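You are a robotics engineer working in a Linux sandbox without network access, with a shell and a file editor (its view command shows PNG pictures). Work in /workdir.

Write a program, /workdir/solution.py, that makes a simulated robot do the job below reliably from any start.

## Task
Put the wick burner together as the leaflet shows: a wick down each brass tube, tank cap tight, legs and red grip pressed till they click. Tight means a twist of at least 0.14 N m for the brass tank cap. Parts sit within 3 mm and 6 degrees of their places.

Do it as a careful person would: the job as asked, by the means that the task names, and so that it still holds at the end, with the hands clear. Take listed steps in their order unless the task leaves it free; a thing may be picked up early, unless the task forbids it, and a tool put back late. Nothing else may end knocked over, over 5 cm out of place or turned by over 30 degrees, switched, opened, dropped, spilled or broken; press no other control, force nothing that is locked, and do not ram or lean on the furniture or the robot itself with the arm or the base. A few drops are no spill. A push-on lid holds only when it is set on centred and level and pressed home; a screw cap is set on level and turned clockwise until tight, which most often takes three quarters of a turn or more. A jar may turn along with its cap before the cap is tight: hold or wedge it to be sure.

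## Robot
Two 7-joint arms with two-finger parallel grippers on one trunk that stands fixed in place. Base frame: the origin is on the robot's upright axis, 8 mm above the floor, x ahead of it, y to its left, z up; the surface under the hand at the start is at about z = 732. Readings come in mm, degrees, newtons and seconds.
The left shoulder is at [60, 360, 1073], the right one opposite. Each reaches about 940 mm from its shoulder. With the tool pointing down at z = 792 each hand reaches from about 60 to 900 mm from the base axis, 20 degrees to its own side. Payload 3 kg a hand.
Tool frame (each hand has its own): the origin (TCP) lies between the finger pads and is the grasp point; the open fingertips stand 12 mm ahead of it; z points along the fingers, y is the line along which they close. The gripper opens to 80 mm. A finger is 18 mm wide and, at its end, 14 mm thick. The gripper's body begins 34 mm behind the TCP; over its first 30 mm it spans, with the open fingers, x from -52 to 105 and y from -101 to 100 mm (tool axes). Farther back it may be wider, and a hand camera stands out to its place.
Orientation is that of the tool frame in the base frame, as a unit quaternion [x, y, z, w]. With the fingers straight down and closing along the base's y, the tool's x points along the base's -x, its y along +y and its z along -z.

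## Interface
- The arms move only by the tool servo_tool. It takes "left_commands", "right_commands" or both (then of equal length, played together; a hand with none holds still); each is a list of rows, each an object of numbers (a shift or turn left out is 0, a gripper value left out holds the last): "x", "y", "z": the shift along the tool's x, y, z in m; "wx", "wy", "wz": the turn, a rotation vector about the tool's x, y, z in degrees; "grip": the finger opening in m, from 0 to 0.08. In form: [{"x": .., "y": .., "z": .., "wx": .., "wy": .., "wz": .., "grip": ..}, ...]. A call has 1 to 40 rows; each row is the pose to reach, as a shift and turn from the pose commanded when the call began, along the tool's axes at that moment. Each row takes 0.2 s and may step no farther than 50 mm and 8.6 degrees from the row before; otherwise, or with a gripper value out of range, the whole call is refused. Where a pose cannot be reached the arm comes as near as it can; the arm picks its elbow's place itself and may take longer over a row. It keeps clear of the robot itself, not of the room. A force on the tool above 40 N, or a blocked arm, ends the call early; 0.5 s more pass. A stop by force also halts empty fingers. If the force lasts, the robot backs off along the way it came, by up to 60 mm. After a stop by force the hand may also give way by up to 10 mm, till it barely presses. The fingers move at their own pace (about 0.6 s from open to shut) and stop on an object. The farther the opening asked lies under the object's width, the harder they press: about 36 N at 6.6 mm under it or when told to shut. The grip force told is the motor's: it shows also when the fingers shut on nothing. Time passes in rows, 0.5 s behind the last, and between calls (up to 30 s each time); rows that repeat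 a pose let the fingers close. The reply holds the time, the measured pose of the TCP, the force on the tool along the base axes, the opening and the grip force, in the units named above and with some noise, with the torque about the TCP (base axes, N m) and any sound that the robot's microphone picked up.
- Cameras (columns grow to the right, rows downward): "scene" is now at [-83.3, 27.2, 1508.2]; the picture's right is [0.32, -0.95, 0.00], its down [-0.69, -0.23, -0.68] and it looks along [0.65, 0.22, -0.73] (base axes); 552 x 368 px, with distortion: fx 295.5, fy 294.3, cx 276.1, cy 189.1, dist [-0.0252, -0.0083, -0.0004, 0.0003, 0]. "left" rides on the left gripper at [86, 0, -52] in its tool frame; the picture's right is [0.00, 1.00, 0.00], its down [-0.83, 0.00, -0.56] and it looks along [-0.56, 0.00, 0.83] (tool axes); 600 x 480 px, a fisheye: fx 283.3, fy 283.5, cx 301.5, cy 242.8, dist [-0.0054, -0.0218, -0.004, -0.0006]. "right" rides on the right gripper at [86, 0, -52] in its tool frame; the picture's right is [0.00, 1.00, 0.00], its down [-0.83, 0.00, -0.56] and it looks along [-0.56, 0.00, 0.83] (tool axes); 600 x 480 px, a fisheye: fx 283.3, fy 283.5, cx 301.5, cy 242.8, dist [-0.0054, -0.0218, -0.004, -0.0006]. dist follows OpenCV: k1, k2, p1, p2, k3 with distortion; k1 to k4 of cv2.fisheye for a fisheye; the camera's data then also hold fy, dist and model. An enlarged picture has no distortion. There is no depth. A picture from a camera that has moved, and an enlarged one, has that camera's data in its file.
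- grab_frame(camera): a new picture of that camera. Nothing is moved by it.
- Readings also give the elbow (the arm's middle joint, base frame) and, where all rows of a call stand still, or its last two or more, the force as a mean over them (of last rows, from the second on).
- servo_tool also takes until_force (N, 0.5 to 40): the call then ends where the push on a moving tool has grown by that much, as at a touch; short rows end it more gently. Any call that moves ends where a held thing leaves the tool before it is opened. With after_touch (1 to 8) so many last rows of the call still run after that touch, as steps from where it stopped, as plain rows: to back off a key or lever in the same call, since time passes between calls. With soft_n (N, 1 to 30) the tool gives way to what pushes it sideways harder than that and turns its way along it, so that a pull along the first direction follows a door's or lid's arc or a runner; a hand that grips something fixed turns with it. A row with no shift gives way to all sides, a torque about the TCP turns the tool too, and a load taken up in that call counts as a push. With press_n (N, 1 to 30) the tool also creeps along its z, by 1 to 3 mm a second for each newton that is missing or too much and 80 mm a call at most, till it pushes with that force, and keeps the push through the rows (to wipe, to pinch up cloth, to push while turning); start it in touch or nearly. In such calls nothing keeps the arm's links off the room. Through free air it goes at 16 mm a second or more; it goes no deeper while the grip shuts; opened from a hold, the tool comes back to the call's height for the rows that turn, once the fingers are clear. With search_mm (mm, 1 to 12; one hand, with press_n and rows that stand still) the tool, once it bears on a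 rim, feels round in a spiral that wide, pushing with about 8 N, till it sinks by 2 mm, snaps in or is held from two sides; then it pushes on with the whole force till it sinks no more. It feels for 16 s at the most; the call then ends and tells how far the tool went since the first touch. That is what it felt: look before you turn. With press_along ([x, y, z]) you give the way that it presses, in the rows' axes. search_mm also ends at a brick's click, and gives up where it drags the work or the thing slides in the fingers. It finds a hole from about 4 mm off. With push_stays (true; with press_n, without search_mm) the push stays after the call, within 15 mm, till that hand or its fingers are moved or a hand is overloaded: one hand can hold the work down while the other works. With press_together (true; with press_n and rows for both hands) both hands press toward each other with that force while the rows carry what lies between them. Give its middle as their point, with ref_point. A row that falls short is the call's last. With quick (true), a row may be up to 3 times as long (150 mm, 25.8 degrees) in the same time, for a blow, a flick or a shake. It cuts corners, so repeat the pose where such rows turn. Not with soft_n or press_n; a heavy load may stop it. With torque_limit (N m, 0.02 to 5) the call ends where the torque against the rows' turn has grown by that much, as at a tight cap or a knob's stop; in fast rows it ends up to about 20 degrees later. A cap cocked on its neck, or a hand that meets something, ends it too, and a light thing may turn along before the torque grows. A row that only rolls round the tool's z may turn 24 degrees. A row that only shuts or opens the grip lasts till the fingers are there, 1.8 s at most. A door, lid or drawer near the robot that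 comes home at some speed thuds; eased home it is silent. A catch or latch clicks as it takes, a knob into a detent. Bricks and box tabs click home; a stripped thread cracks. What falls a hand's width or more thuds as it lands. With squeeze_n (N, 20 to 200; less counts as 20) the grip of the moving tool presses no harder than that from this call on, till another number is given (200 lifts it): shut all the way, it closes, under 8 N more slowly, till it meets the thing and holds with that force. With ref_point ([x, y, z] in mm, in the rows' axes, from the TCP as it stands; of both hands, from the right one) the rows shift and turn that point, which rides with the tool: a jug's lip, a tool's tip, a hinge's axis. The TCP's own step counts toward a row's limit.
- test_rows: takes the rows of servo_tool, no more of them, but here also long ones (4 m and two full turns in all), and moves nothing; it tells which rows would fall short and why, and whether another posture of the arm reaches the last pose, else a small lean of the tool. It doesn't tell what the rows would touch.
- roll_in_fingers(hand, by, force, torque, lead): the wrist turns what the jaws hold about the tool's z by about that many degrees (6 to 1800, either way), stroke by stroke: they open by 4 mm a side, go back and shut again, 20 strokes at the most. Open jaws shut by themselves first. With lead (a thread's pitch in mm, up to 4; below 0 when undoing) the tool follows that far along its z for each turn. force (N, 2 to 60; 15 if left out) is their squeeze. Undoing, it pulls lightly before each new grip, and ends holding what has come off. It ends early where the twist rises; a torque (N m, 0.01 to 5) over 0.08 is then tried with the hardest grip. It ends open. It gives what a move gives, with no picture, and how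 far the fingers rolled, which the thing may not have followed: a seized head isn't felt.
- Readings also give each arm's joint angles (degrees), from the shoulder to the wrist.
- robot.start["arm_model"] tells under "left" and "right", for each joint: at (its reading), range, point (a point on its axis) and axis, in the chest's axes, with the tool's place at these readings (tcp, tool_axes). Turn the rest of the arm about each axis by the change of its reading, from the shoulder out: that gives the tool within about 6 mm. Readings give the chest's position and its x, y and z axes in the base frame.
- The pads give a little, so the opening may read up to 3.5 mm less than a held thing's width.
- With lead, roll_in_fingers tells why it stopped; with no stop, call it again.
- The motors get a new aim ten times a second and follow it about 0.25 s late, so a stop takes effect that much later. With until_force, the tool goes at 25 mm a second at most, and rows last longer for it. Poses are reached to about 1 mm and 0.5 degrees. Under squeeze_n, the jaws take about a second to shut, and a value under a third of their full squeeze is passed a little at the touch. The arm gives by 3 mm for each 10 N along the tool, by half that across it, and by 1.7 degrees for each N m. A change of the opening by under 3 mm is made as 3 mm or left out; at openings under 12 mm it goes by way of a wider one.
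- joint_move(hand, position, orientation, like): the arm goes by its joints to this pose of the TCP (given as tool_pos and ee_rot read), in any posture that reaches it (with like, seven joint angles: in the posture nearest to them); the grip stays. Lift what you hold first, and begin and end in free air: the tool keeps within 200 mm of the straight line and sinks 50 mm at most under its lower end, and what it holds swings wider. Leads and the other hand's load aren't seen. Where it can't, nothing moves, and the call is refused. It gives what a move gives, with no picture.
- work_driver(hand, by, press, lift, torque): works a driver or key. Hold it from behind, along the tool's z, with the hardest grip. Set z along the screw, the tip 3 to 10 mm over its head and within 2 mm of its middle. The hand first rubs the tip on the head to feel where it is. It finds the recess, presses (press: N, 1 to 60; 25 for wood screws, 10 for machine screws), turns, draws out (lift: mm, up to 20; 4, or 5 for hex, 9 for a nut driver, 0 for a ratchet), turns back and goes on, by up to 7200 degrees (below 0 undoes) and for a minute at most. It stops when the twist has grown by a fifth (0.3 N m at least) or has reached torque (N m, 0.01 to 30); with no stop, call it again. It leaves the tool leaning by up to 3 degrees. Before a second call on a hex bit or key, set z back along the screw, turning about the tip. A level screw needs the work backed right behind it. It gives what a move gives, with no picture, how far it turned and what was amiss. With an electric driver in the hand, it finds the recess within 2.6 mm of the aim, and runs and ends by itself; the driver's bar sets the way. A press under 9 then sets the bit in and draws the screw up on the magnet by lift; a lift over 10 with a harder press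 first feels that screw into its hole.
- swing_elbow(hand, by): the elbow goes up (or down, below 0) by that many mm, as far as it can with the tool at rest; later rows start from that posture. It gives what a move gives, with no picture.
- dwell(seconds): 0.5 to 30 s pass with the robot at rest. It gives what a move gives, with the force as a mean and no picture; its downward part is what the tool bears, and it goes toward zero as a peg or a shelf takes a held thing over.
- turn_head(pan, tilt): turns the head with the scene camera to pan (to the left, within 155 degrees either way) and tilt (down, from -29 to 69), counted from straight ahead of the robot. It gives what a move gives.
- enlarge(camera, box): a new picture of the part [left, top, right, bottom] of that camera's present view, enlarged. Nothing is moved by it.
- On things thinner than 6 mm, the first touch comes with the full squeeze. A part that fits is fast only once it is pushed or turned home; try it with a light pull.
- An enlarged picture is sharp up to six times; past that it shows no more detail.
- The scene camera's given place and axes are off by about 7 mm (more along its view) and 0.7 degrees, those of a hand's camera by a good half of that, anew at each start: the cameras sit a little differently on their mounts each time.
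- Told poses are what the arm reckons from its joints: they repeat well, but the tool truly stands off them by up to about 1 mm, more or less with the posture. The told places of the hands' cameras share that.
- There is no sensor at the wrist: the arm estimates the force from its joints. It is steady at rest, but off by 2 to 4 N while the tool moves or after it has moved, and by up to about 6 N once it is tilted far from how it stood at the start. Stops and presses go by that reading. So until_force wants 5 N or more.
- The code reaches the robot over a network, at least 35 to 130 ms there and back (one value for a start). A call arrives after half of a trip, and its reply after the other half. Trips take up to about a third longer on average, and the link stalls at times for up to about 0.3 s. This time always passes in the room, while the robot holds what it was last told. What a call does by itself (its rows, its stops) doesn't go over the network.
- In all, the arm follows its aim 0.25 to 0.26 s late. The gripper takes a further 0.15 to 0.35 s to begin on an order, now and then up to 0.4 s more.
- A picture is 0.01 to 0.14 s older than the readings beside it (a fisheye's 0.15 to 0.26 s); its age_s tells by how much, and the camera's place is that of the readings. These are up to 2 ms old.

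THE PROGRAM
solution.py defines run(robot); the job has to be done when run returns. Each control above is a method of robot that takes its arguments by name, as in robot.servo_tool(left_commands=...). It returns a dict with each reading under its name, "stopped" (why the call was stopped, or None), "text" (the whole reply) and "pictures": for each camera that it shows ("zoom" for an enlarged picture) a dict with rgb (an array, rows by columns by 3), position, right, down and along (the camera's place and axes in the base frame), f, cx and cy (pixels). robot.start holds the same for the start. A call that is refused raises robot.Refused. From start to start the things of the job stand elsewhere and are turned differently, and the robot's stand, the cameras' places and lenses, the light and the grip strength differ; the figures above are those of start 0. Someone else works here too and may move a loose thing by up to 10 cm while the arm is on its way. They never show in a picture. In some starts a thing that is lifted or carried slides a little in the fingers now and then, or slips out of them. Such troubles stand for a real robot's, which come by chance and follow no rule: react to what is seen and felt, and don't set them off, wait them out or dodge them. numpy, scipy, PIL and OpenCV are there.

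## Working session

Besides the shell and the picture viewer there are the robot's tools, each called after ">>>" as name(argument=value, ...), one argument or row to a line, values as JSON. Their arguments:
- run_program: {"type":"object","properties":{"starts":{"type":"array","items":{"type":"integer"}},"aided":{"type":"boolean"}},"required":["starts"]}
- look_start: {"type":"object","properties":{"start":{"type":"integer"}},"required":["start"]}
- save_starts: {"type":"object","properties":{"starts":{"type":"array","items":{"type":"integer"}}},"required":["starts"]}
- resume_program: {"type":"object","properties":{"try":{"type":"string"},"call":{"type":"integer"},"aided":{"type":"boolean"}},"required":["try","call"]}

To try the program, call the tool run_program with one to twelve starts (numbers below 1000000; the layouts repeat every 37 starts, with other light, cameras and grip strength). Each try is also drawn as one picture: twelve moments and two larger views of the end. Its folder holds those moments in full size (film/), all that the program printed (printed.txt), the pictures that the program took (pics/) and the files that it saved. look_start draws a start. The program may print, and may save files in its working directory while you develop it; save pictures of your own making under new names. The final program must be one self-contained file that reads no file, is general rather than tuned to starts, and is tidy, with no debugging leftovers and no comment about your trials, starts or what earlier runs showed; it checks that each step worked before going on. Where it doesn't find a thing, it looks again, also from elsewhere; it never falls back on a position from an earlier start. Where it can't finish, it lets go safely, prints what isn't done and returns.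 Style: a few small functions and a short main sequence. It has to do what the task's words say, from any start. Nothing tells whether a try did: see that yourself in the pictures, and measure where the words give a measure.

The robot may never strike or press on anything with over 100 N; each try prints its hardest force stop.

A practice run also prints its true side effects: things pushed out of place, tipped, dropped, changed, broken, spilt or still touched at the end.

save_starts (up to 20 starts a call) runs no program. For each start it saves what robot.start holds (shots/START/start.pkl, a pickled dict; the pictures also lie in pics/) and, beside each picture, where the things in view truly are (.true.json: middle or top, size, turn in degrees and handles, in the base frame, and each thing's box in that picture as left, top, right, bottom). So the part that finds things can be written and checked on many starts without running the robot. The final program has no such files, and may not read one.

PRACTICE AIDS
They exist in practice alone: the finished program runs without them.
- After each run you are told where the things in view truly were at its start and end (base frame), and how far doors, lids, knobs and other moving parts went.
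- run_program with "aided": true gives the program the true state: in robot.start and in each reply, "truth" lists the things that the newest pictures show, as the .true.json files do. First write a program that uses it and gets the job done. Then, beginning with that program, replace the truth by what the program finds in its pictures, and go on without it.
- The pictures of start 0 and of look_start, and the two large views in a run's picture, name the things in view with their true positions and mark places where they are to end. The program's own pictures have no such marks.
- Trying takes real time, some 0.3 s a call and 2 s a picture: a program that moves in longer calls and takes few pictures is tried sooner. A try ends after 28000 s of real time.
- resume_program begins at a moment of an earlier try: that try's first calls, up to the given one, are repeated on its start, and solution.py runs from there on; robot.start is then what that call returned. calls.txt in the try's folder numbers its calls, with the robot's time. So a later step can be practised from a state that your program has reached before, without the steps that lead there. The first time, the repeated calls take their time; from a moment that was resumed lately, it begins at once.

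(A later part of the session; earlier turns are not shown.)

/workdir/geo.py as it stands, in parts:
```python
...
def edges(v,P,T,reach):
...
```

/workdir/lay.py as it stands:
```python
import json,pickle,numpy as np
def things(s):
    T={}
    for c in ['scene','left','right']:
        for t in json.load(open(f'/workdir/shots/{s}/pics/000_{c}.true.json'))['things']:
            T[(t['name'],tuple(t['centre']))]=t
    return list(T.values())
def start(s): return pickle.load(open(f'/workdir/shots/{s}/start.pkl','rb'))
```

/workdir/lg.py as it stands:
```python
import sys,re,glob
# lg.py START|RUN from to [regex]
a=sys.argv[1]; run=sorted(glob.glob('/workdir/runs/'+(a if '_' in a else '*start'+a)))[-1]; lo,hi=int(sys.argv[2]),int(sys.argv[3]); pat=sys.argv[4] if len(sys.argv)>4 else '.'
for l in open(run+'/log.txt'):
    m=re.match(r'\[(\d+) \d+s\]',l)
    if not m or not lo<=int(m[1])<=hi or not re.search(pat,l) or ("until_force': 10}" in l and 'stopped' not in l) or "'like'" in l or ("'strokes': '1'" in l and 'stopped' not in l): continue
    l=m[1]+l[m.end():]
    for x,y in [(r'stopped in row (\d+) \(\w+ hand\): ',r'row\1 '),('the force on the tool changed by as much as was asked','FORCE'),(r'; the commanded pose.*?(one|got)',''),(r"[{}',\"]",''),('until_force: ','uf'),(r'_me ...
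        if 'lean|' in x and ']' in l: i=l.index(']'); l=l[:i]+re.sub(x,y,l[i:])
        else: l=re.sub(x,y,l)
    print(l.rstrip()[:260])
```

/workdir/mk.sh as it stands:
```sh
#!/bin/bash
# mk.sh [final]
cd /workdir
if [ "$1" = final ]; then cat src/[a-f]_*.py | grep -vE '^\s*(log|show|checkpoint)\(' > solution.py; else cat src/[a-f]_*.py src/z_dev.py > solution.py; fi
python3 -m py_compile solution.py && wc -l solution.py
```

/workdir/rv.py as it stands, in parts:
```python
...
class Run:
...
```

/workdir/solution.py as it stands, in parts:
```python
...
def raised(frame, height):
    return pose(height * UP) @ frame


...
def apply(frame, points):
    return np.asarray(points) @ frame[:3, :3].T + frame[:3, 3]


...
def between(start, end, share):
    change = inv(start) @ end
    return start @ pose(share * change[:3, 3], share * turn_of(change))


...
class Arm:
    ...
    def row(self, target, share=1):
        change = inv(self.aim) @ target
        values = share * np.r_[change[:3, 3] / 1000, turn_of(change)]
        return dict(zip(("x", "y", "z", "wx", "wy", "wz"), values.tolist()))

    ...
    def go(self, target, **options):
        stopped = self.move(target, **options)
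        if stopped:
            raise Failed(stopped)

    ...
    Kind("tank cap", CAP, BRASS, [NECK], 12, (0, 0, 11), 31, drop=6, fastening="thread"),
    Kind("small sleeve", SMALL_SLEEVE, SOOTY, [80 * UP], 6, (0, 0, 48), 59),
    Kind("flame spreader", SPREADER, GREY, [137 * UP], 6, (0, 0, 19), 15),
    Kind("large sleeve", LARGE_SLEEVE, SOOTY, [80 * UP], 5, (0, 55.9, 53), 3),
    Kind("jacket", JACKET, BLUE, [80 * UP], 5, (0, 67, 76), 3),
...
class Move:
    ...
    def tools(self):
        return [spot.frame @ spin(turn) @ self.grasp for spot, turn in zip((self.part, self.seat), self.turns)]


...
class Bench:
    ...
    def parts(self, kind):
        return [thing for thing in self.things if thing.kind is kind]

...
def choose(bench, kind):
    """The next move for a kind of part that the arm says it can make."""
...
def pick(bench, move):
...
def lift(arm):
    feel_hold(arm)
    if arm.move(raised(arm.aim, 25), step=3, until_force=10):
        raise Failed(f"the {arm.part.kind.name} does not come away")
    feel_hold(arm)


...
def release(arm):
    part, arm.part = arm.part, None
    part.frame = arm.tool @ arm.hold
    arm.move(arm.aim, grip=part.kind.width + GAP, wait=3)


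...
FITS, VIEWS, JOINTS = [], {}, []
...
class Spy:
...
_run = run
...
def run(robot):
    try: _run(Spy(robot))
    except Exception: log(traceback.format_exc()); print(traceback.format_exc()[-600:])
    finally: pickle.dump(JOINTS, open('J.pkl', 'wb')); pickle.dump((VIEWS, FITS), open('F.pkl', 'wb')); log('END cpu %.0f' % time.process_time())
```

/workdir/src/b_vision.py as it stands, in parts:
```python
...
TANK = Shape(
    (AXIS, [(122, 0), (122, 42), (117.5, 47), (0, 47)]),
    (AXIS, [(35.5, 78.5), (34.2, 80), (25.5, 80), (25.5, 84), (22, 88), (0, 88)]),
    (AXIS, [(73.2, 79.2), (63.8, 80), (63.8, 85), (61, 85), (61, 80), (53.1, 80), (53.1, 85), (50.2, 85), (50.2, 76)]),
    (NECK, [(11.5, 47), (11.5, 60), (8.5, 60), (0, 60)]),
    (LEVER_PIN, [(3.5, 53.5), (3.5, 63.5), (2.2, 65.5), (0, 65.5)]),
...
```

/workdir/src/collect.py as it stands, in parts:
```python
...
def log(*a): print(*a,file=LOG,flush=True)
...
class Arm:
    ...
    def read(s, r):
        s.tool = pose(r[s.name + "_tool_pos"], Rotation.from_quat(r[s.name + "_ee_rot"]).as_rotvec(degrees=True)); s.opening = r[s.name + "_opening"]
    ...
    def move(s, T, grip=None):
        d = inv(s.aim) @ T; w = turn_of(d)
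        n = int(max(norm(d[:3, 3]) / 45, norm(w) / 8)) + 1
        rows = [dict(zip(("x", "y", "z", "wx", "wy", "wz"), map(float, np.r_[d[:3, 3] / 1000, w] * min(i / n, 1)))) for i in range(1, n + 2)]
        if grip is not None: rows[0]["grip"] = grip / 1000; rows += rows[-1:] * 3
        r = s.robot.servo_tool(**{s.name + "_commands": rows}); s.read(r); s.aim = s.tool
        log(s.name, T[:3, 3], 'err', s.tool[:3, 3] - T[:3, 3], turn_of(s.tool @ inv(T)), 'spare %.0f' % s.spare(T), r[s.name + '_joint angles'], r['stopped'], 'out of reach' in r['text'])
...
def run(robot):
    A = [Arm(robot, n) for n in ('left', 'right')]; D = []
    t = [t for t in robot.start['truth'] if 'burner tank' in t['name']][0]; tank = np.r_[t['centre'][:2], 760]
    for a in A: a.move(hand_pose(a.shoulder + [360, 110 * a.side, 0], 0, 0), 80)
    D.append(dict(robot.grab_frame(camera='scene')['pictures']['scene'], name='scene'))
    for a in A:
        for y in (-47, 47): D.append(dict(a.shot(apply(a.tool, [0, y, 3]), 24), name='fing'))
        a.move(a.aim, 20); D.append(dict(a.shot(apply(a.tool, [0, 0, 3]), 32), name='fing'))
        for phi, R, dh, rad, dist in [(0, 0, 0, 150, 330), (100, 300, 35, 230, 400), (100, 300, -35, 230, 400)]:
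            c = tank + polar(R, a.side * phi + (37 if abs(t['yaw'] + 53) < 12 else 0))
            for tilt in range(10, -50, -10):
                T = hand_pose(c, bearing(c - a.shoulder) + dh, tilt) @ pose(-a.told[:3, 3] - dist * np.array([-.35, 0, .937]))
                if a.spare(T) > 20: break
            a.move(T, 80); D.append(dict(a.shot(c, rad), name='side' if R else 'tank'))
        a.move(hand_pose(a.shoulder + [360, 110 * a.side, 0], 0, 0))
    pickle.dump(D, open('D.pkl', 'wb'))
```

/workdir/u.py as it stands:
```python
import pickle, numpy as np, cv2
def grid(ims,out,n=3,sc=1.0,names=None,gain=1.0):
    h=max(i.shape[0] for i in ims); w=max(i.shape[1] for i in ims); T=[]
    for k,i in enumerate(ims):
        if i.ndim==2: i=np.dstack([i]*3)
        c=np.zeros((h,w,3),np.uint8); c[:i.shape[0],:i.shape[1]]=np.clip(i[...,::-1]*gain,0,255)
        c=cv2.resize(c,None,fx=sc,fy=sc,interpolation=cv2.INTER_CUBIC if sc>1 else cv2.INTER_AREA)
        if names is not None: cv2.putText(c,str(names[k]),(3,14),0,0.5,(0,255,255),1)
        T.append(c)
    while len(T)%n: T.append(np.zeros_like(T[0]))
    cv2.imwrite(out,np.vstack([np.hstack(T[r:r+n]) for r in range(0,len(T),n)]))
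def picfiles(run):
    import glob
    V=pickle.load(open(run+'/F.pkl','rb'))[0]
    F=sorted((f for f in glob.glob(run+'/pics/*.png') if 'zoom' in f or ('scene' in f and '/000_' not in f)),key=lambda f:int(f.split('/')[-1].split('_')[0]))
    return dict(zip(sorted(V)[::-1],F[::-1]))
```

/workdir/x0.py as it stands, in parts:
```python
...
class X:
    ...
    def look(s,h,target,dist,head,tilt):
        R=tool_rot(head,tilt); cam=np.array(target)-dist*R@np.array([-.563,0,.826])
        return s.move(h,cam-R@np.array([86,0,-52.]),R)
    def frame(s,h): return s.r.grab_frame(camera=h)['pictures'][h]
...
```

View /workdir/start0/pics/000_scene.png

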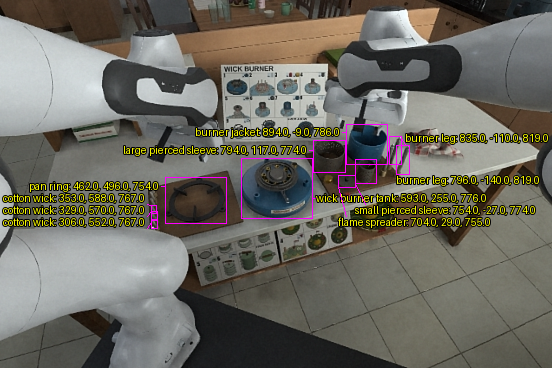

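View /workdir/runs/019_start74/film.png

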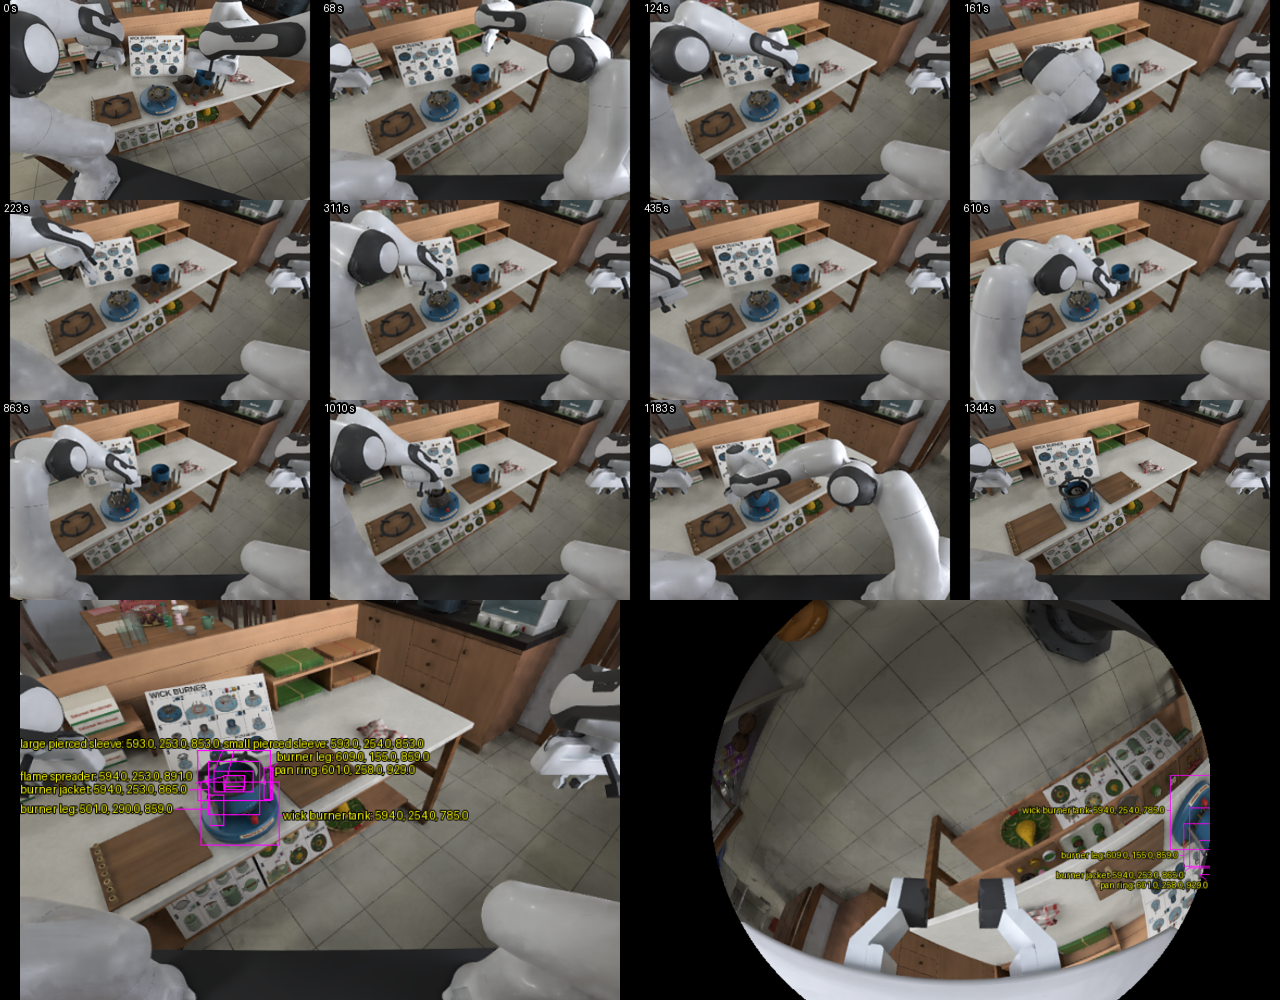

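```bash
cd /workdir && python3 -c "
from lay import *
s=start(0)
import pprint
pprint.pprint(s['arm_model']['left'])
print([k for k in s])
for t in things(0): print(t)
"; cat runs/019_start74/printed.txt
```

```text
{'at': [-12.92, -37.71, 2.49, 160.28, 1.79, 57.42, -11.93],
 'axis': [[0.0, 0.0, -1.0],
          [-0.2236, 0.9747, 0.0],
          [0.5962, 0.1368, -0.7911],
          [-0.1899, 0.9814, 0.0266],
          [-0.8244, -0.1741, 0.5385],
          [-0.2065, 0.9784, 0.0002],
          [0.0001, -0.0002, 1.0]],
 'point': [[60.0, 360.0, 0.0],
           [60.0, 360.0, 0.0],
           [-128.4, 316.8, 250.0],
           [-64.0, 327.9, 300.4],
           [296.5, 401.4, 163.1],
           [296.5, 401.4, 163.1],
           [382.6, 419.6, 56.1]],
 'range': [[-164.0, 164.0],
           [-99.0, 99.0],
           [-164.0, 164.0],
           [6.0, 174.0],
           [-164.0, 164.0],
           [-33.0, 179.0],
           [-209.0, 119.0]],
 'slides': [False, False, False, False, False, False, False],
 'tcp': [382.6, 419.6, -43.9],
 'tool_axes': [[-1.0, 0.0002, 0.0001],
               [0.0002, 1.0, 0.0002],
               [-0.0001, 0.0002, -1.0]]}
['stopped', 'text', 'time', 'left_tool_pos', 'left_ee_rot', 'left_wrist_force', 'left_ft_torque', 'left_opening', 'left_gripper_force', 'left_joint angles', 'left_elbow', 'right_tool_pos', 'right_ee_rot', 'right_wrist_force', 'right_ft_torque', 'right_opening', 'right_gripper_force', 'right_joint angles', 'right_elbow', 'chest position', 'chest axes', 'head pan, tilt', 'pictures', 'arm_model']
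{'name': 'wick burner tank', 'centre': [593.0, 255.0, 776.0], 'size': [244.0, 244.0, 88.0], 'yaw': -50.0, 'tilt': 0, 'foot_top_z': [732.0, 820.0], 'box': [367, 29, 550, 230]}
{'name': 'cotton wick', 'centre': [282.0, 533.0, 767.0], 'size': [7.0, 7.0, 50.0], 'yaw': 37.0, 'tilt': 0, 'foot_top_z': [742.0, 792.0]}
{'name': 'cotton wick', 'centre': [306.0, 552.0, 767.0], 'size': [7.0, 7.0, 50.0], 'yaw': 37.0, 'tilt': 0, 'foot_top_z': [742.0, 792.0]}
{'name': 'cotton wick', 'centre': [329.0, 570.0, 767.0], 'size': [7.0, 7.0, 50.0], 'yaw': 37.0, 'tilt': 0, 'foot_top_z': [742.0, 792.0]}
{'name': 'cotton wick', 'centre': [353.0, 588.0, 767.0], 'size': [7.0, 7.0, 50.0], 'yaw': 37.0, 'tilt': 0, 'foot_top_z': [742.0, 792.0]}
{'name': 'cotton wick', 'centre': [377.0, 606.0, 767.0], 'size': [7.0, 7.0, 50.0], 'yaw': 37.0, 'tilt': 0, 'foot_top_z': [742.0, 792.0]}
{'name': 'cotton wick', 'centre': [401.0, 624.0, 767.0], 'size': [7.0, 7.0, 50.0], 'yaw': 37.0, 'tilt': 0, 'foot_top_z': [742.0, 792.0]}
{'name': 'cotton wick', 'centre': [425.0, 643.0, 767.0], 'size': [7.0, 7.0, 50.0], 'yaw': 37.0, 'tilt': 0, 'foot_top_z': [742.0, 792.0]}
{'name': 'cotton wick', 'centre': [449.0, 661.0, 767.0], 'size': [7.0, 7.0, 50.0], 'yaw': 37.0, 'tilt': 0, 'foot_top_z': [742.0, 792.0]}
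{'name': 'small pierced sleeve', 'centre': [754.0, -27.0, 774.0], 'size': [59.0, 59.0, 64.0], 'yaw': -143.0, 'tilt': 0, 'foot_top_z': [742.0, 806.0], 'box': [235, 221, 282, 282]}
{'name': 'large pierced sleeve', 'centre': [794.0, 117.0, 774.0], 'size': [115.0, 115.0, 64.0], 'yaw': -143.0, 'tilt': 0, 'foot_top_z': [742.0, 806.0], 'box': [320, 228, 403, 315]}
{'name': 'burner jacket', 'centre': [894.0, -9.0, 786.0], 'size': [137.0, 137.0, 88.0], 'yaw': -153.0, 'tilt': 0, 'foot_top_z': [742.0, 830.0], 'box': [230, 275, 321, 367]}
{'name': 'flame spreader', 'centre': [704.0, 29.0, 755.0], 'size': [62.0, 62.0, 27.0], 'yaw': -143.0, 'tilt': 0, 'foot_top_z': [742.0, 769.0], 'box': [277, 189, 323, 231]}
{'name': 'pan ring', 'centre': [462.0, 496.0, 754.0], 'size': [194.0, 203.0, 24.0], 'yaw': -65.0, 'tilt': 0, 'foot_top_z': [742.0, 766.0], 'box': [497, 9, 598, 164]}
{'name': 'burner leg', 'centre': [796.0, -140.0, 819.0], 'size': [14.0, 14.0, 139.0], 'yaw': -143.0, 'tilt': 0, 'foot_top_z': [750.0, 889.0], 'box': [161, 265, 200, 332]}
{'name': 'burner leg', 'centre': [835.0, -110.0, 819.0], 'size': [14.0, 14.0, 139.0], 'yaw': -143.0, 'tilt': 0, 'foot_top_z': [750.0, 889.0], 'box': [190, 289, 222, 354]}
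The burner is assembled.
```

```bash
cd /workdir && grep -h "plan" runs/019_*/log.txt | grep stop | cut -c1-120; grep -h "plan" runs/019_*/log.txt | awk '{for(i=1;i<=NF;i++) if($i=="cost"){k=$(i-1); c[k]=c[k]" "int($(i+1))}} END{for(k in c) print k, c[k]}' | cut -c1-260
cat > x2.py <<'EOF'

# EXPERIMENT: deliberate drops
DROPS = []; TRUTH = [None]
_zoom = Arm.zoom
class Spy2(Spy):
    def __getattr__(s, name):
        f = Spy.__getattr__(s, name)
        def call(**kw):
            r = f(**kw)
            if name == 'enlarge' or name == 'grab_frame': TRUTH[0] = r.get('truth')
            return r
        return call
def true_things(word):
    T = TRUTH[0]
    if isinstance(T, dict): T = T.get('things') or [t for v in T.values() for t in (v['things'] if isinstance(v, dict) else v)]
    return [t for t in T or [] if word in t['name'] and 'burner tank' not in t['name']]
def install(bench, kind):
    rng = np.random.default_rng(int(bench.burner.frame[0, 3] * 10) + len(kind.name))
    word = {'small sleeve': 'small', 'large sleeve': 'large'}.get(kind.name, kind.name.split()[-1])
    if word in ('large', 'jacket', 'ring'): return
    for k in range(min(len(kind.places), 2 if word == 'leg' else 8)):
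        try:
            move = choose(bench, kind); arm = move.arm
            pick(bench, move); lift(arm)
            H, step = [(185, 45), (115, 20), (115, 20), (0, 20)][rng.integers(4)] if word == 'wick' else (185, 20)
            load = apply(arm.hold, arm.part.shape.edges[:, :3])
            way = arm.way(arm.aim, move.tools()[1], bench.floor + (H or 115), load)
            a, b = way[0], way[0].copy(); b[:3, 3] = way[-1][:3, 3]
            if not H: a = raised(a, -55)
            arm.go(a)
            arm.look(bench.burner.middle, 150); before = true_things(word)
            n = int(norm((b - a)[:3, 3]) / step) + 1; share = rng.uniform(0, 1)
            rows = [arm.row(b, min(1, (j + 1) / n)) for j in range(n + 6)]
            rows[max(0, int(share * n) - 1)]['grip'] = (kind.width + 12) / 1000
            arm.read(bench.robot.servo_tool(**{arm.name + '_commands': rows})); arm.aim = arm.tool
            bench.things.remove(arm.part); arm.part = None
            spot = between(a, b, share)[:3, 3]; spot[2] = bench.floor + 20
            bench.robot.dwell(seconds=2)
            views = bench.views(spot, 150)
            now = true_things(word)
            old = [p.middle for p in bench.parts(kind)] + [d['truth']['centre'] for d in DROPS if d['kind'] == kind.name and d['truth']]
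            new = [t for t in now if all(norm(np.subtract(t['centre'], o)) > 6 for o in old)]
            t = new[0] if new else None
            close = bench.views(np.array(t['centre']), kind.shape.size + 25, 30) if t and t['centre'][2] > bench.floor else []
            log('DROP', kind.name, H, step, round(share, 2), spot.round(), t and (t['centre'], t['tilt'], round(norm((t['centre'] - spot)[:2])), round(norm((t['centre'] - bench.burner.middle)[:2]))), len(new))
            DROPS.append(dict(kind=kind.name, H=H, step=step, spot=spot, truth=t, all=now, views=[v.call for v in views], close=[v.call for v in close], floor=bench.floor, boards=bench.boards,
                              things=[(x.kind and x.kind.name, x.shape.profiles, x.frame) for x in bench.things]))
            pickle.dump(DROPS, open('DR.pkl', 'wb'))
        except (Failed, bench.robot.Refused) as e:
            log('SETBACK', e)
            for arm in bench.arms:
                if arm.part: release(arm)
def run(robot):
    try: _run(Spy2(robot))
    except Exception: log(traceback.format_exc()); print(traceback.format_exc()[-600:])
    finally: pickle.dump(JOINTS, open('J.pkl', 'wb')); pickle.dump((VIEWS, FITS), open('F.pkl', 'wb')); log('END cpu %.0f' % time.process_time())
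EOF
grep -n "truth" src/collect.py x0.py x1.py | head -5; ./mk.sh && cat x2.py >> solution.py && python3 -m py_compile solution.py
```

```text
wick  7 8 9 11 14 13 13 10 5 5 5 6 6 7 9 12 6 7 8 9 10 10 8 8 6 7 8 10 7 7 6 6 5 5 5 5 6 6 8 10 8 8 7 7 5 5 5 5 5 5 6 6 7 8 10 10 7 8 9 12 13 13 10 9 7 8 9 11 14 14 11 11 4 4 4 4 4 4 4 4
cap  23 13 13 15 22 26 27 25 32
leg  13 4 5 3 5 5 18 18 18 18 18 12 16 12 18 13 13 20 21 22 22 7 7 14 9 9
spreader  5 5 4 5 6 6
ring  2 1 2 1
jacket  5 5 7 7 20
sleeve  7 6 10 5 9 6 12 6 11 6 9
grip  18 19 19 4 5 6 20 19 6 5
src/collect.py:33:    t = [t for t in robot.start['truth'] if 'burner tank' in t['name']][0]; tank = np.r_[t['centre'][:2], 760]
x1.py:17:        ex={k:str(v)[:150] for k,v in r.items() if (k not in s.r.start and 'allow' not in k and 'mean' not in k and 'stop' not in k and k!='truth') or (k=='stopped' and v)}
x1.py:32:        t=min(r['truth'],key=lambda t:np.linalg.norm(np.array(t['centre'])-P)); log('   shot',len(s.D)-1,name,t['name'],t['centre'],t['tilt'],t['yaw'],t['foot_top_z'])
1113 solution.py
```

```bash
cd /workdir && sed -n 22,34p x1.py | cut -c1-220
```

```text
        s.move(h,pos,R)
        for i in range(2):
            e=np.array(pos)-s.pose(h)[0]
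            if np.linalg.norm(e)>.4: s.move(h,s.cmd[h][0]+e)
        s.cmd[h]=(np.array(pos,float),R)
    def shot(s,h,name,P,rad):
        p0,R=s.pose(h); p=dict(f=283.3,fy=283.5,cx=301.5,cy=242.8,model='fisheye',dist=[-0.0054,-0.0218,-0.004,-0.0006]); p.update(position=p0+R@[86,0,-52],right=R@[0,1,0],down=R@[-.826,0,-.563],along=R@[-.563,0,.826])
        u,v=project(p,P); half=max(48,283*rad/np.linalg.norm(P-p['position']))
        r=s.r.enlarge(camera=h,box=[max(0,int(u-half)),max(0,int(v-half)),min(600,int(u+half)),min(480,int(v+half))]); z=r['pictures']['zoom']
        s.D.append(dict(z,name=name,hand=h,tp=p0,tR=R,opening=s.st[h+'_opening'])); pickle.dump(s.D,open('D.pkl','wb'))
        t=min(r['truth'],key=lambda t:np.linalg.norm(np.array(t['centre'])-P)); log('   shot',len(s.D)-1,name,t['name'],t['centre'],t['tilt'],t['yaw'],t['foot_top_z'])
```

>>> run_program(
  starts=[1,3,5,8],
  aided=true,
)

```text
start 1: the program ran to its end; ended at 771 s after 446 calls; force stops 0; side effects: stove leg2 was dropped, not set down; stove spreader was dropped, not set down; stove leg0 was dropped, not set down; stove inner was dropped, not set down; picture: runs/020_start1/film.png
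truly, at the start (base frame, mm): wick burner tank middle [691.0, -229.0, 790.0], turned -89.0 degrees; cotton wick middle [551.0, 186.0, 781.0], turned 1.0 degrees; cotton wick middle [581.0, 187.0, 781.0], turned 1.0 degrees; cotton wick middle [611.0, 187.0, 781.0], turned 1.0 degrees; cotton wick middle [641.0, 188.0, 781.0], turned 1.0 degrees; cotton wick middle [671.0, 188.0, 781.0], turned 1.0 degrees; cotton wick middle [701.0, 189.0, 781.0], turned 1.0 degrees; cotton wick middle [731.0, 189.0, 781.0], turned 1.0 degrees; cotton wick middle [761.0, 190.0, 781.0], turned 1.0 degrees; small pierced sleeve middle [578.0, -562.0, 788.0], turned 83.0 degrees; large pierced sleeve middle [716.0, -453.0, 788.0], turned -179.0 degrees; burner jacket middle [717.0, -603.0, 800.0], turned -179.0 degrees; flame spreader middle [592.0, -470.0, 770.0], turned -179.0 degrees; pan ring middle [659.0, 22.0, 768.0], turned -179.0 degrees; burner leg middle [565.0, -661.0, 834.0], turned -179.0 degrees; burner leg middle [615.0, -660.0, 834.0], turned -179.0 degrees
truly, at the end (base frame, mm): wick burner tank middle [609.0, -240.0, 790.0], turned -88.0 degrees; cotton wick middle [627.0, 29.0, 760.0], turned 42.0 degrees; cotton wick middle [688.0, -138.0, 750.0], turned 48.0 degrees; cotton wick middle [659.0, 31.0, 760.0], turned 38.0 degrees; cotton wick middle [713.0, -201.0, 798.0], turned 39.0 degrees; cotton wick middle [706.0, -240.0, 819.0], turned -20.0 degrees; cotton wick middle [709.0, -124.0, 771.0], turned 2.0 degrees; cotton wick middle [735.0, 227.0, 750.0], turned -93.0 degrees; cotton wick middle [765.0, 170.0, 760.0], turned 69.0 degrees; small pierced sleeve middle [630.0, -412.0, 786.0], turned 161.0 degrees; large pierced sleeve middle [717.0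, -454.0, 788.0], turned -179.0 degrees; burner jacket middle [717.0, -603.0, 800.0], turned -179.0 degrees; flame spreader middle [820.0, -344.0, 761.0], turned -90.0 degrees; pan ring middle [659.0, 21.0, 768.0], turned -179.0 degrees; burner leg middle [731.0, -460.0, 798.0], turned -179.0 degrees; burner leg middle [615.0, -660.0, 834.0], turned -179.0 degrees
The burner is assembled.

start 3: the program ran to its end; ended at 726 s after 426 calls; force stops 0; side effects: none; picture: runs/020_start3/film.png
truly, at the start (base frame, mm): wick burner tank middle [721.0, -9.0, 775.0], turned -94.0 degrees; cotton wick middle [561.0, 410.0, 766.0], turned 2.0 degrees; cotton wick middle [591.0, 411.0, 766.0], turned 2.0 degrees; cotton wick middle [621.0, 412.0, 766.0], turned 2.0 degrees; cotton wick middle [651.0, 414.0, 766.0], turned 2.0 degrees; cotton wick middle [681.0, 415.0, 766.0], turned 2.0 degrees; cotton wick middle [711.0, 416.0, 766.0], turned 2.0 degrees; cotton wick middle [741.0, 417.0, 766.0], turned 2.0 degrees; cotton wick middle [770.0, 419.0, 766.0], turned 2.0 degrees; small pierced sleeve middle [627.0, -320.0, 773.0], turned -178.0 degrees; large pierced sleeve middle [743.0, -225.0, 773.0], turned -178.0 degrees; burner jacket middle [748.0, -375.0, 785.0], turned -178.0 degrees; flame spreader middle [619.0, -245.0, 755.0], turned -178.0 degrees; pan ring middle [664.0, 276.0, 753.0], turned 1.0 degrees; burner leg middle [597.0, -437.0, 819.0], turned -178.0 degrees; burner leg middle [647.0, -434.0, 819.0], turned -178.0 degrees
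truly, at the end (base frame, mm): wick burner tank middle [721.0, -9.0, 775.0], turned -94.0 degrees; cotton wick middle [568.0, 397.0, 766.0], turned 2.0 degrees; cotton wick middle [722.0, 69.0, 804.0], turned 5.0 degrees; cotton wick middle [735.0, 13.0, 822.0], turned -19.0 degrees; cotton wick middle [747.0, 72.0, 783.0], turned 37.0 degrees; cotton wick middle [682.0, 309.0, 745.0], turned -20.0 degrees; cotton wick middle [758.0, 18.0, 803.0], turned -15.0 degrees; cotton wick middle [771.0, 323.0, 745.0], turned -57.0 degrees; cotton wick middle [783.0, 129.0, 735.0], turned 37.0 degrees; small pierced sleeve middle [611.0, -351.0, 771.0], turned -72.0 degrees; large pierced sleeve middle [743.0, -224.0, 773.0], turned -178.0 degrees; burner jacket middle [751.0, -378.0, 785.0], turned -176.0 degrees; flame spreader middle [702.0, -54.0, 831.0], turned 175.0 degrees; pan ring middle [664.0, 276.0, 753.0], turned 1.0 degrees; burner leg middle [756.0, -224.0, 783.0], turned 160.0 degrees; burner leg middle [647.0, -434.0, 819.0], turned -178.0 degrees
The burner is assembled.

start 5: the program ran to its end; ended at 741 s after 421 calls; force stops 0; side effects: none; picture: runs/020_start5/film.png
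truly, at the start (base frame, mm): wick burner tank middle [689.0, -131.0, 775.0], turned -77.0 degrees; cotton wick middle [502.0, 274.0, 766.0], turned 11.0 degrees; cotton wick middle [532.0, 280.0, 766.0], turned 11.0 degrees; cotton wick middle [561.0, 286.0, 766.0], turned 11.0 degrees; cotton wick middle [590.0, 292.0, 766.0], turned 11.0 degrees; cotton wick middle [620.0, 297.0, 766.0], turned 11.0 degrees; cotton wick middle [649.0, 303.0, 766.0], turned 11.0 degrees; cotton wick middle [679.0, 309.0, 766.0], turned 11.0 degrees; cotton wick middle [708.0, 314.0, 766.0], turned 11.0 degrees; small pierced sleeve middle [650.0, -452.0, 773.0], turned -6.0 degrees; large pierced sleeve middle [776.0, -327.0, 773.0], turned -169.0 degrees; burner jacket middle [802.0, -474.0, 785.0], turned -169.0 degrees; flame spreader middle [656.0, -365.0, 754.0], turned -169.0 degrees; pan ring middle [578.0, 169.0, 753.0], turned 100.0 degrees; burner leg middle [663.0, -557.0, 818.0], turned -169.0 degrees; burner leg middle [712.0, -548.0, 818.0], turned -169.0 degrees
truly, at the end (base frame, mm): wick burner tank middle [689.0, -130.0, 775.0], turned -77.0 degrees; cotton wick middle [651.0, -35.0, 804.0], turned 12.0 degrees; cotton wick middle [645.0, -4.0, 755.0], turned 12.0 degrees; cotton wick middle [601.0, 208.0, 744.0], turned 47.0 degrees; cotton wick middle [684.0, -18.0, 782.0], turned 7.0 degrees; cotton wick middle [719.0, -37.0, 782.0], turned 99.0 degrees; cotton wick middle [692.0, 97.0, 744.0], turned -14.0 degrees; cotton wick middle [690.0, 165.0, 766.0], turned 11.0 degrees; cotton wick middle [681.0, 291.0, 744.0], turned 82.0 degrees; small pierced sleeve middle [665.0, -319.0, 775.0], turned -11.0 degrees; large pierced sleeve middle [779.0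, -327.0, 773.0], turned -170.0 degrees; burner jacket middle [802.0, -474.0, 785.0], turned -169.0 degrees; flame spreader middle [655.0, -370.0, 754.0], turned -170.0 degrees; pan ring middle [578.0, 169.0, 753.0], turned 100.0 degrees; burner leg middle [698.0, -329.0, 748.0], turned -180.0 degrees; burner leg middle [712.0, -548.0, 818.0], turned -169.0 degrees
364 stopped in row 4 (right hand): the force on the tool changed by as muc
The burner is assembled.

start 8: the program ran to its end; ended at 812 s after 460 calls; force stops 0; side effects: none; picture: runs/020_start8/film.png
truly, at the start (base frame, mm): wick burner tank middle [665.0, -311.0, 776.0], turned -91.0 degrees; cotton wick middle [595.0, 123.0, 767.0], turned -6.0 degrees; cotton wick middle [625.0, 120.0, 767.0], turned -6.0 degrees; cotton wick middle [655.0, 117.0, 767.0], turned -6.0 degrees; cotton wick middle [685.0, 114.0, 767.0], turned -6.0 degrees; cotton wick middle [714.0, 111.0, 767.0], turned -6.0 degrees; cotton wick middle [744.0, 108.0, 767.0], turned -6.0 degrees; cotton wick middle [774.0, 105.0, 767.0], turned -6.0 degrees; cotton wick middle [804.0, 101.0, 767.0], turned -6.0 degrees; small pierced sleeve middle [556.0, -609.0, 774.0], turned 174.0 degrees; large pierced sleeve middle [684.0, -532.0, 774.0], turned 174.0 degrees; burner jacket middle [683.0, -699.0, 786.0], turned 169.0 degrees; flame spreader middle [559.0, -534.0, 755.0], turned 174.0 degrees; pan ring middle [683.0, -53.0, 754.0], turned 174.0 degrees; burner leg middle [509.0, -720.0, 819.0], turned 174.0 degrees; burner leg middle [559.0, -725.0, 819.0], turned 174.0 degrees
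truly, at the end (base frame, mm): wick burner tank middle [665.0, -311.0, 776.0], turned -91.0 degrees; cotton wick middle [657.0, -153.0, 745.0], turned 116.0 degrees; cotton wick middle [640.0, -17.0, 767.0], turned -5.0 degrees; cotton wick middle [661.0, -8.0, 767.0], turned -5.0 degrees; cotton wick middle [694.0, -166.0, 742.0], turned 25.0 degrees; cotton wick middle [687.0, -246.0, 837.0], turned -5.0 degrees; cotton wick middle [730.0, -47.0, 745.0], turned 4.0 degrees; cotton wick middle [766.0, 43.0, 745.0], turned -6.0 degrees; cotton wick middle [824.0, 139.0, 735.0], turned 79.0 degrees; small pierced sleeve middle [587.0, -672.0, 774.0], turned -125.0 degrees; large pierced sleeve middle [678.0, -528.0, 774.0], turned 172.0 degrees; burner jacket middle [685.0, -701.0, 786.0], turned 170.0 degrees; flame spreader middle [642.0, -357.0, 831.0], turned -180.0 degrees; pan ring middle [683.0, -53.0, 754.0], turned 174.0 degrees; burner leg middle [669.0, -519.0, 784.0], turned -159.0 degrees; burner leg middle [553.0, -737.0, 820.0], turned 174.0 degrees
The burner is assembled.
```

```bash
cd /workdir && grep -h "DROP\|SETB" runs/020_*/log.txt | cut -d' ' -f3- | cut -c1-130; cat > t11.py <<'EOF'
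from rv import *
ims=[];N=[]
for s in (1,3,5,8):
    r=Run('020_start%d'%s); D=pickle.load(open(r.dir+'/DR.pkl','rb'))
    for k,d in enumerate(D):
        if d['close'] and (d['kind']=='wick')==(sys.argv[1]=='w'): ims.append(cv2.imread(r.files[d['close'][0]])[...,::-1]); N.append('%d.%d %s'%(s,k,d['H']))
grid(ims,'v/a.png',7 if sys.argv[1]=='w' else 5,.36,N,1.3)
EOF
python3 t11.py w
```

```text
DROP wick 115 20 0.31 [607.  51. 765.] ([627.0, 29.0, 760.0], 90, 30, 268) 1
DROP wick 115 20 0.67 [ 666. -120.  765.] ([688.0, -138.0, 750.0], 90, 29, 94) 1
DROP wick 185 45 0.28 [638.  59. 765.] ([659.0, 31.0, 760.0], 90, 35, 264) 1
DROP wick 115 20 0.79 [ 693. -177.  765.] ([713.0, -201.0, 798.0], 90, 31, 38) 1
DROP wick 115 20 0.92 [ 703. -235.  765.] ([706.0, -240.0, 819.0], 18, 6, 18) 1
DROP wick 0 20 0.69 [ 704. -132.  765.] ([709.0, -124.0, 771.0], 1, 9, 109) 1
DROP wick 115 20 0.11 [712. 188. 765.] ([735.0, 227.0, 750.0], 90, 45, 461) 1
DROP wick 115 20 0.05 [751. 188. 765.] ([765.0, 170.0, 760.0], 90, 23, 408) 1
DROP red grip 185 20 0.73 [ 577. -280.  765.] None 0
DROP tank cap 185 20 0.73 [ 710. -344.  765.] None 0
DROP small sleeve 185 20 0.55 [ 639. -381.  765.] ([627.0, -414.0, 786.0], 89, 35, 193) 1
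DROP flame spreader 185 20 0.77 [ 666. -287.  765.] ([820.0, -344.0, 761.0], 144, 164, 171) 1
DROP leg 185 20 0.46 [ 669. -460.  765.] ([731.0, -460.0, 798.0], 56, 62, 232) 1
DROP leg 185 20 0.39 [ 665. -466.  765.] None 0
DROP wick 115 20 0.02 [564. 400. 752.] ([568.0, 397.0, 766.0], 0, 4, 434) 1
DROP wick 185 45 0.79 [724.  64. 752.] ([722.0, 68.0, 804.0], 1, 5, 76) 1
DROP wick 115 20 0.84 [736.  45. 752.] ([735.0, 13.0, 822.0], 70, 32, 25) 1
DROP wick 0 20 0.72 [728.  97. 752.] ([747.0, 72.0, 783.0], 90, 31, 84) 1
DROP wick 115 20 0.21 [695. 324. 752.] ([682.0, 309.0, 745.0], 90, 20, 320) 1
DROP wick 115 20 0.9 [754.  20. 752.] ([758.0, 18.0, 803.0], 23, 5, 45) 1
DROP wick 0 20 0.3 [745. 284. 752.] ([771.0, 323.0, 745.0], 90, 47, 335) 1
DROP wick 115 20 0.6 [763. 151. 752.] ([783.0, 129.0, 735.0], 90, 30, 150) 1
DROP red grip 185 20 0.35 [ 589. -118.  752.] None 0
DROP tank cap 185 20 0.35 [ 689. -154.  752.] None 0
DROP small sleeve 185 20 0.08 [ 635. -293.  752.] ([611.0, -351.0, 770.0], 90, 62, 360) 1
DROP flame spreader 185 20 0.77 [697. -62. 752.] ([702.0, -54.0, 831.0], 0, 9, 50) 1
DROP leg 185 20 0.57 [ 724. -197.  752.] ([756.0, -224.0, 783.0], 57, 42, 218) 1
DROP leg 185 20 0.82 [784. -83. 752.] None 0
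DROP wick 0 20 0.73 [655. -46. 751.] ([651.0, -35.0, 804.0], 1, 12, 102) 1
DROP wick 185 45 0.58 [635.  25. 751.] ([645.0, -4.0, 755.0], 21, 30, 133) 1
DROP wick 115 20 0.14 [579. 224. 751.] ([601.0, 208.0, 744.0], 90, 27, 349) 1
DROP wick 0 20 0.79 [685. -67. 751.] ([684.0, -18.0, 782.0], 90, 49, 112) 1
DROP wick 115 20 0.74 [687. -45. 751.] ([719.0, -37.0, 782.0], 90, 33, 97) 1
DROP wick 185 45 0.28 [663. 173. 751.] ([692.0, 97.0, 744.0], 90, 82, 227) 1
DROP wick 0 20 0.32 [686. 159. 751.] ([690.0, 165.0, 766.0], 0, 8, 295) 1
DROP wick 0 20 0.02 [704. 307. 751.] ([681.0, 291.0, 744.0], 90, 28, 421) 1
DROP red grip 185 20 0.38 [ 611. -251.  751.] None 0
DROP tank cap 185 20 0.38 [ 705. -267.  751.] None 0
DROP small sleeve 185 20 0.39 [ 666. -325.  751.] ([668.0, -325.0, 776.0], 102, 2, 196) 1
SETBACK stopped in row 4 (right hand): the force on the tool changed by as much as was asked; the commanded pose now lies on the r
DROP leg 185 20 0.41 [ 712. -373.  751.] ([698.0, -329.0, 748.0], 90, 46, 200) 1
DROP leg 185 20 0.81 [ 766. -183.  751.] None 0
DROP wick 185 45 0.59 [ 660. -125.  752.] ([657.0, -153.0, 745.0], 114, 28, 158) 1
DROP wick 115 20 0.3 [642. -21. 752.] ([640.0, -17.0, 767.0], 0, 4, 295) 1
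DROP wick 115 20 0.28 [661. -15. 752.] ([661.0, -8.0, 767.0], 0, 7, 303) 1
DROP wick 0 20 0.55 [ 681. -142.  752.] ([694.0, -166.0, 742.0], 106, 28, 148) 1
DROP wick 115 20 0.82 [ 686. -268.  752.] ([687.0, -246.0, 837.0], 0, 22, 68) 1
DROP wick 185 45 0.28 [724. -22. 752.] ([730.0, -47.0, 745.0], 90, 26, 272) 1
DROP wick 0 20 0.14 [762.  48. 752.] ([766.0, 43.0, 745.0], 90, 6, 368) 1
DROP wick 0 20 0.13 [775. 105. 752.] ([824.0, 139.0, 735.0], 90, 60, 477) 1
DROP red grip 185 20 1.0 [ 563. -309.  752.] None 0
DROP tank cap 185 20 1.0 [ 717. -401.  752.] None 0
DROP small sleeve 185 20 0.15 [ 572. -563.  752.] ([587.0, -672.0, 774.0], 180, 110, 370) 1
DROP flame spreader 185 20 0.75 [ 637. -364.  752.] ([642.0, -357.0, 831.0], 0, 8, 52) 1
DROP leg 185 20 0.51 [ 641. -512.  752.] ([669.0, -519.0, 784.0], 55, 29, 208) 2
DROP leg 185 20 0.08 [ 558. -648.  752.] ([553.0, -737.0, 820.0], 13, 89, 441) 1
```

View /workdir/v/a.png

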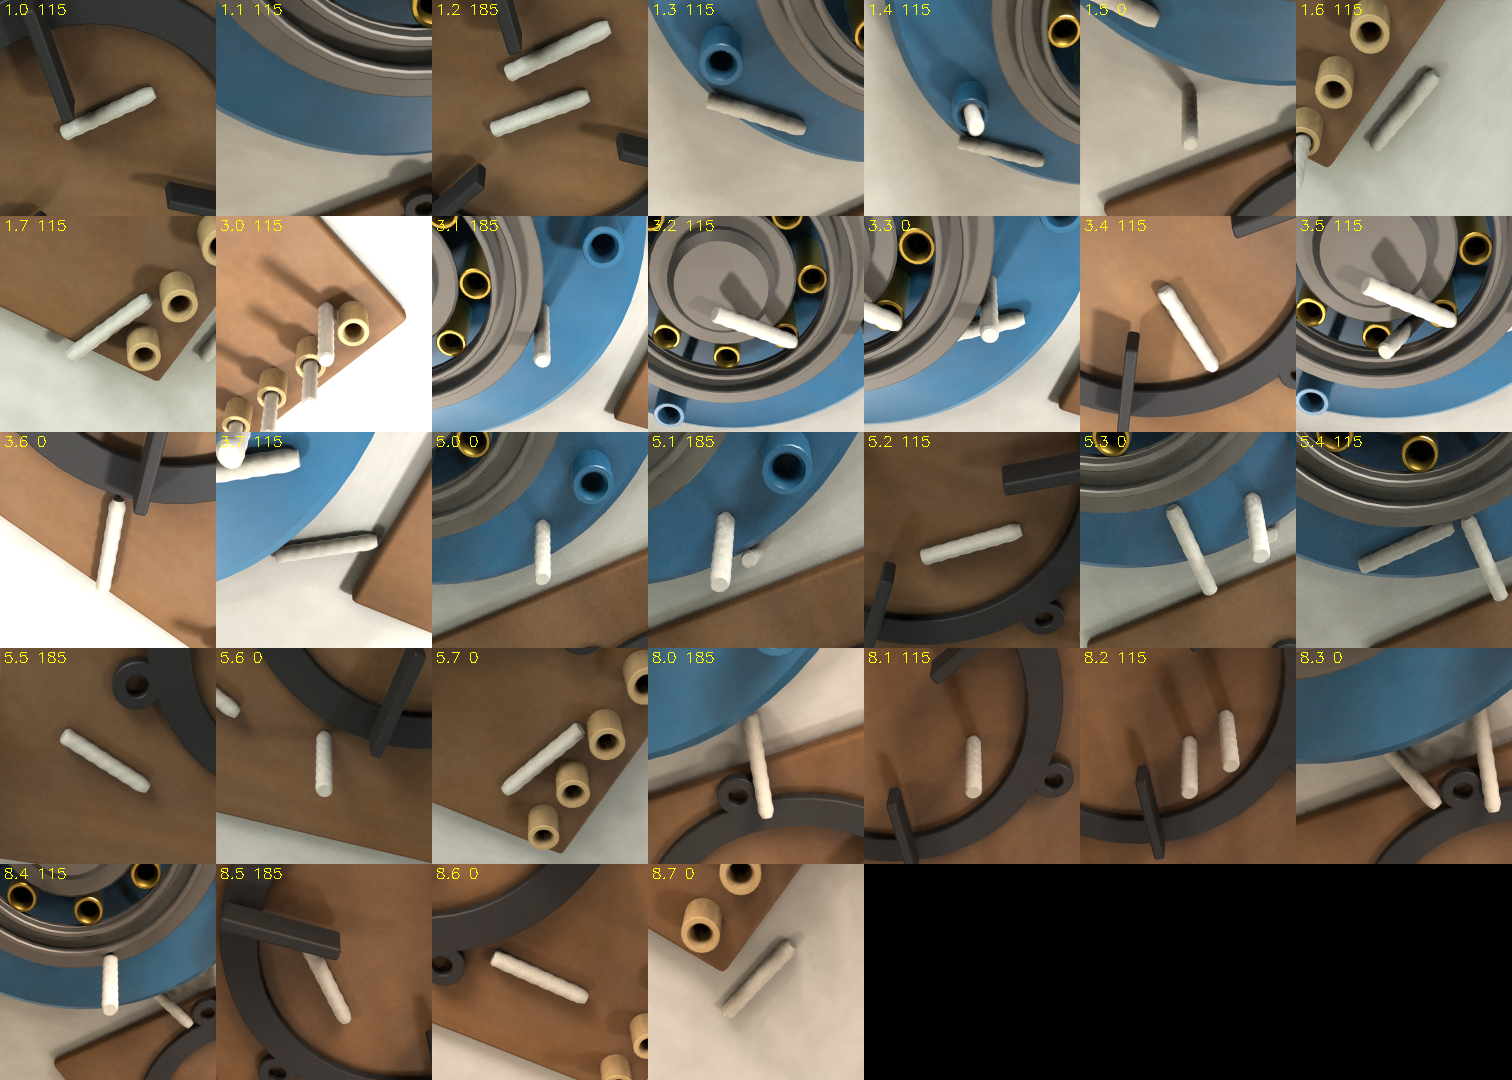

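```bash
cd /workdir
python3 lg.py 019_start39 0 400 'SETB|DONE|left the' | head; cat > t12.py <<'EOF'
from rv import *
ims=[];N=[]
for s in (1,3,5,8):
    r=Run('020_start%d'%s); D=pickle.load(open(r.dir+'/DR.pkl','rb'))
    for k,d in enumerate(D):
        if d['kind']!='wick' and (d['close'] or d['kind']!='red grip'): ims.append(cv2.imread(r.files[(d['close'] or d['views'])[0]])[...,::-1]); N.append('%d.%d %s'%(s,k,d['kind']))
grid(ims,'v/a.png',5,.45,N,1.3)
EOF
python3 t12.py
```

```text
77 DONE wick 7
92 r t199 [760.6 -136.0 965.4] F [-1.6 0.5 0.2] op 0.0 22.2 stopped: row9 the held thing left the tool heard: thud
93 SETBACK row9 the held thing left the tool
142 DONE wick 6
173 DONE wick 5
205 DONE wick 4
237 DONE wick 3
270 DONE wick 2
302 DONE wick 1
302 SETBACK no way to bring the wick to its place
```

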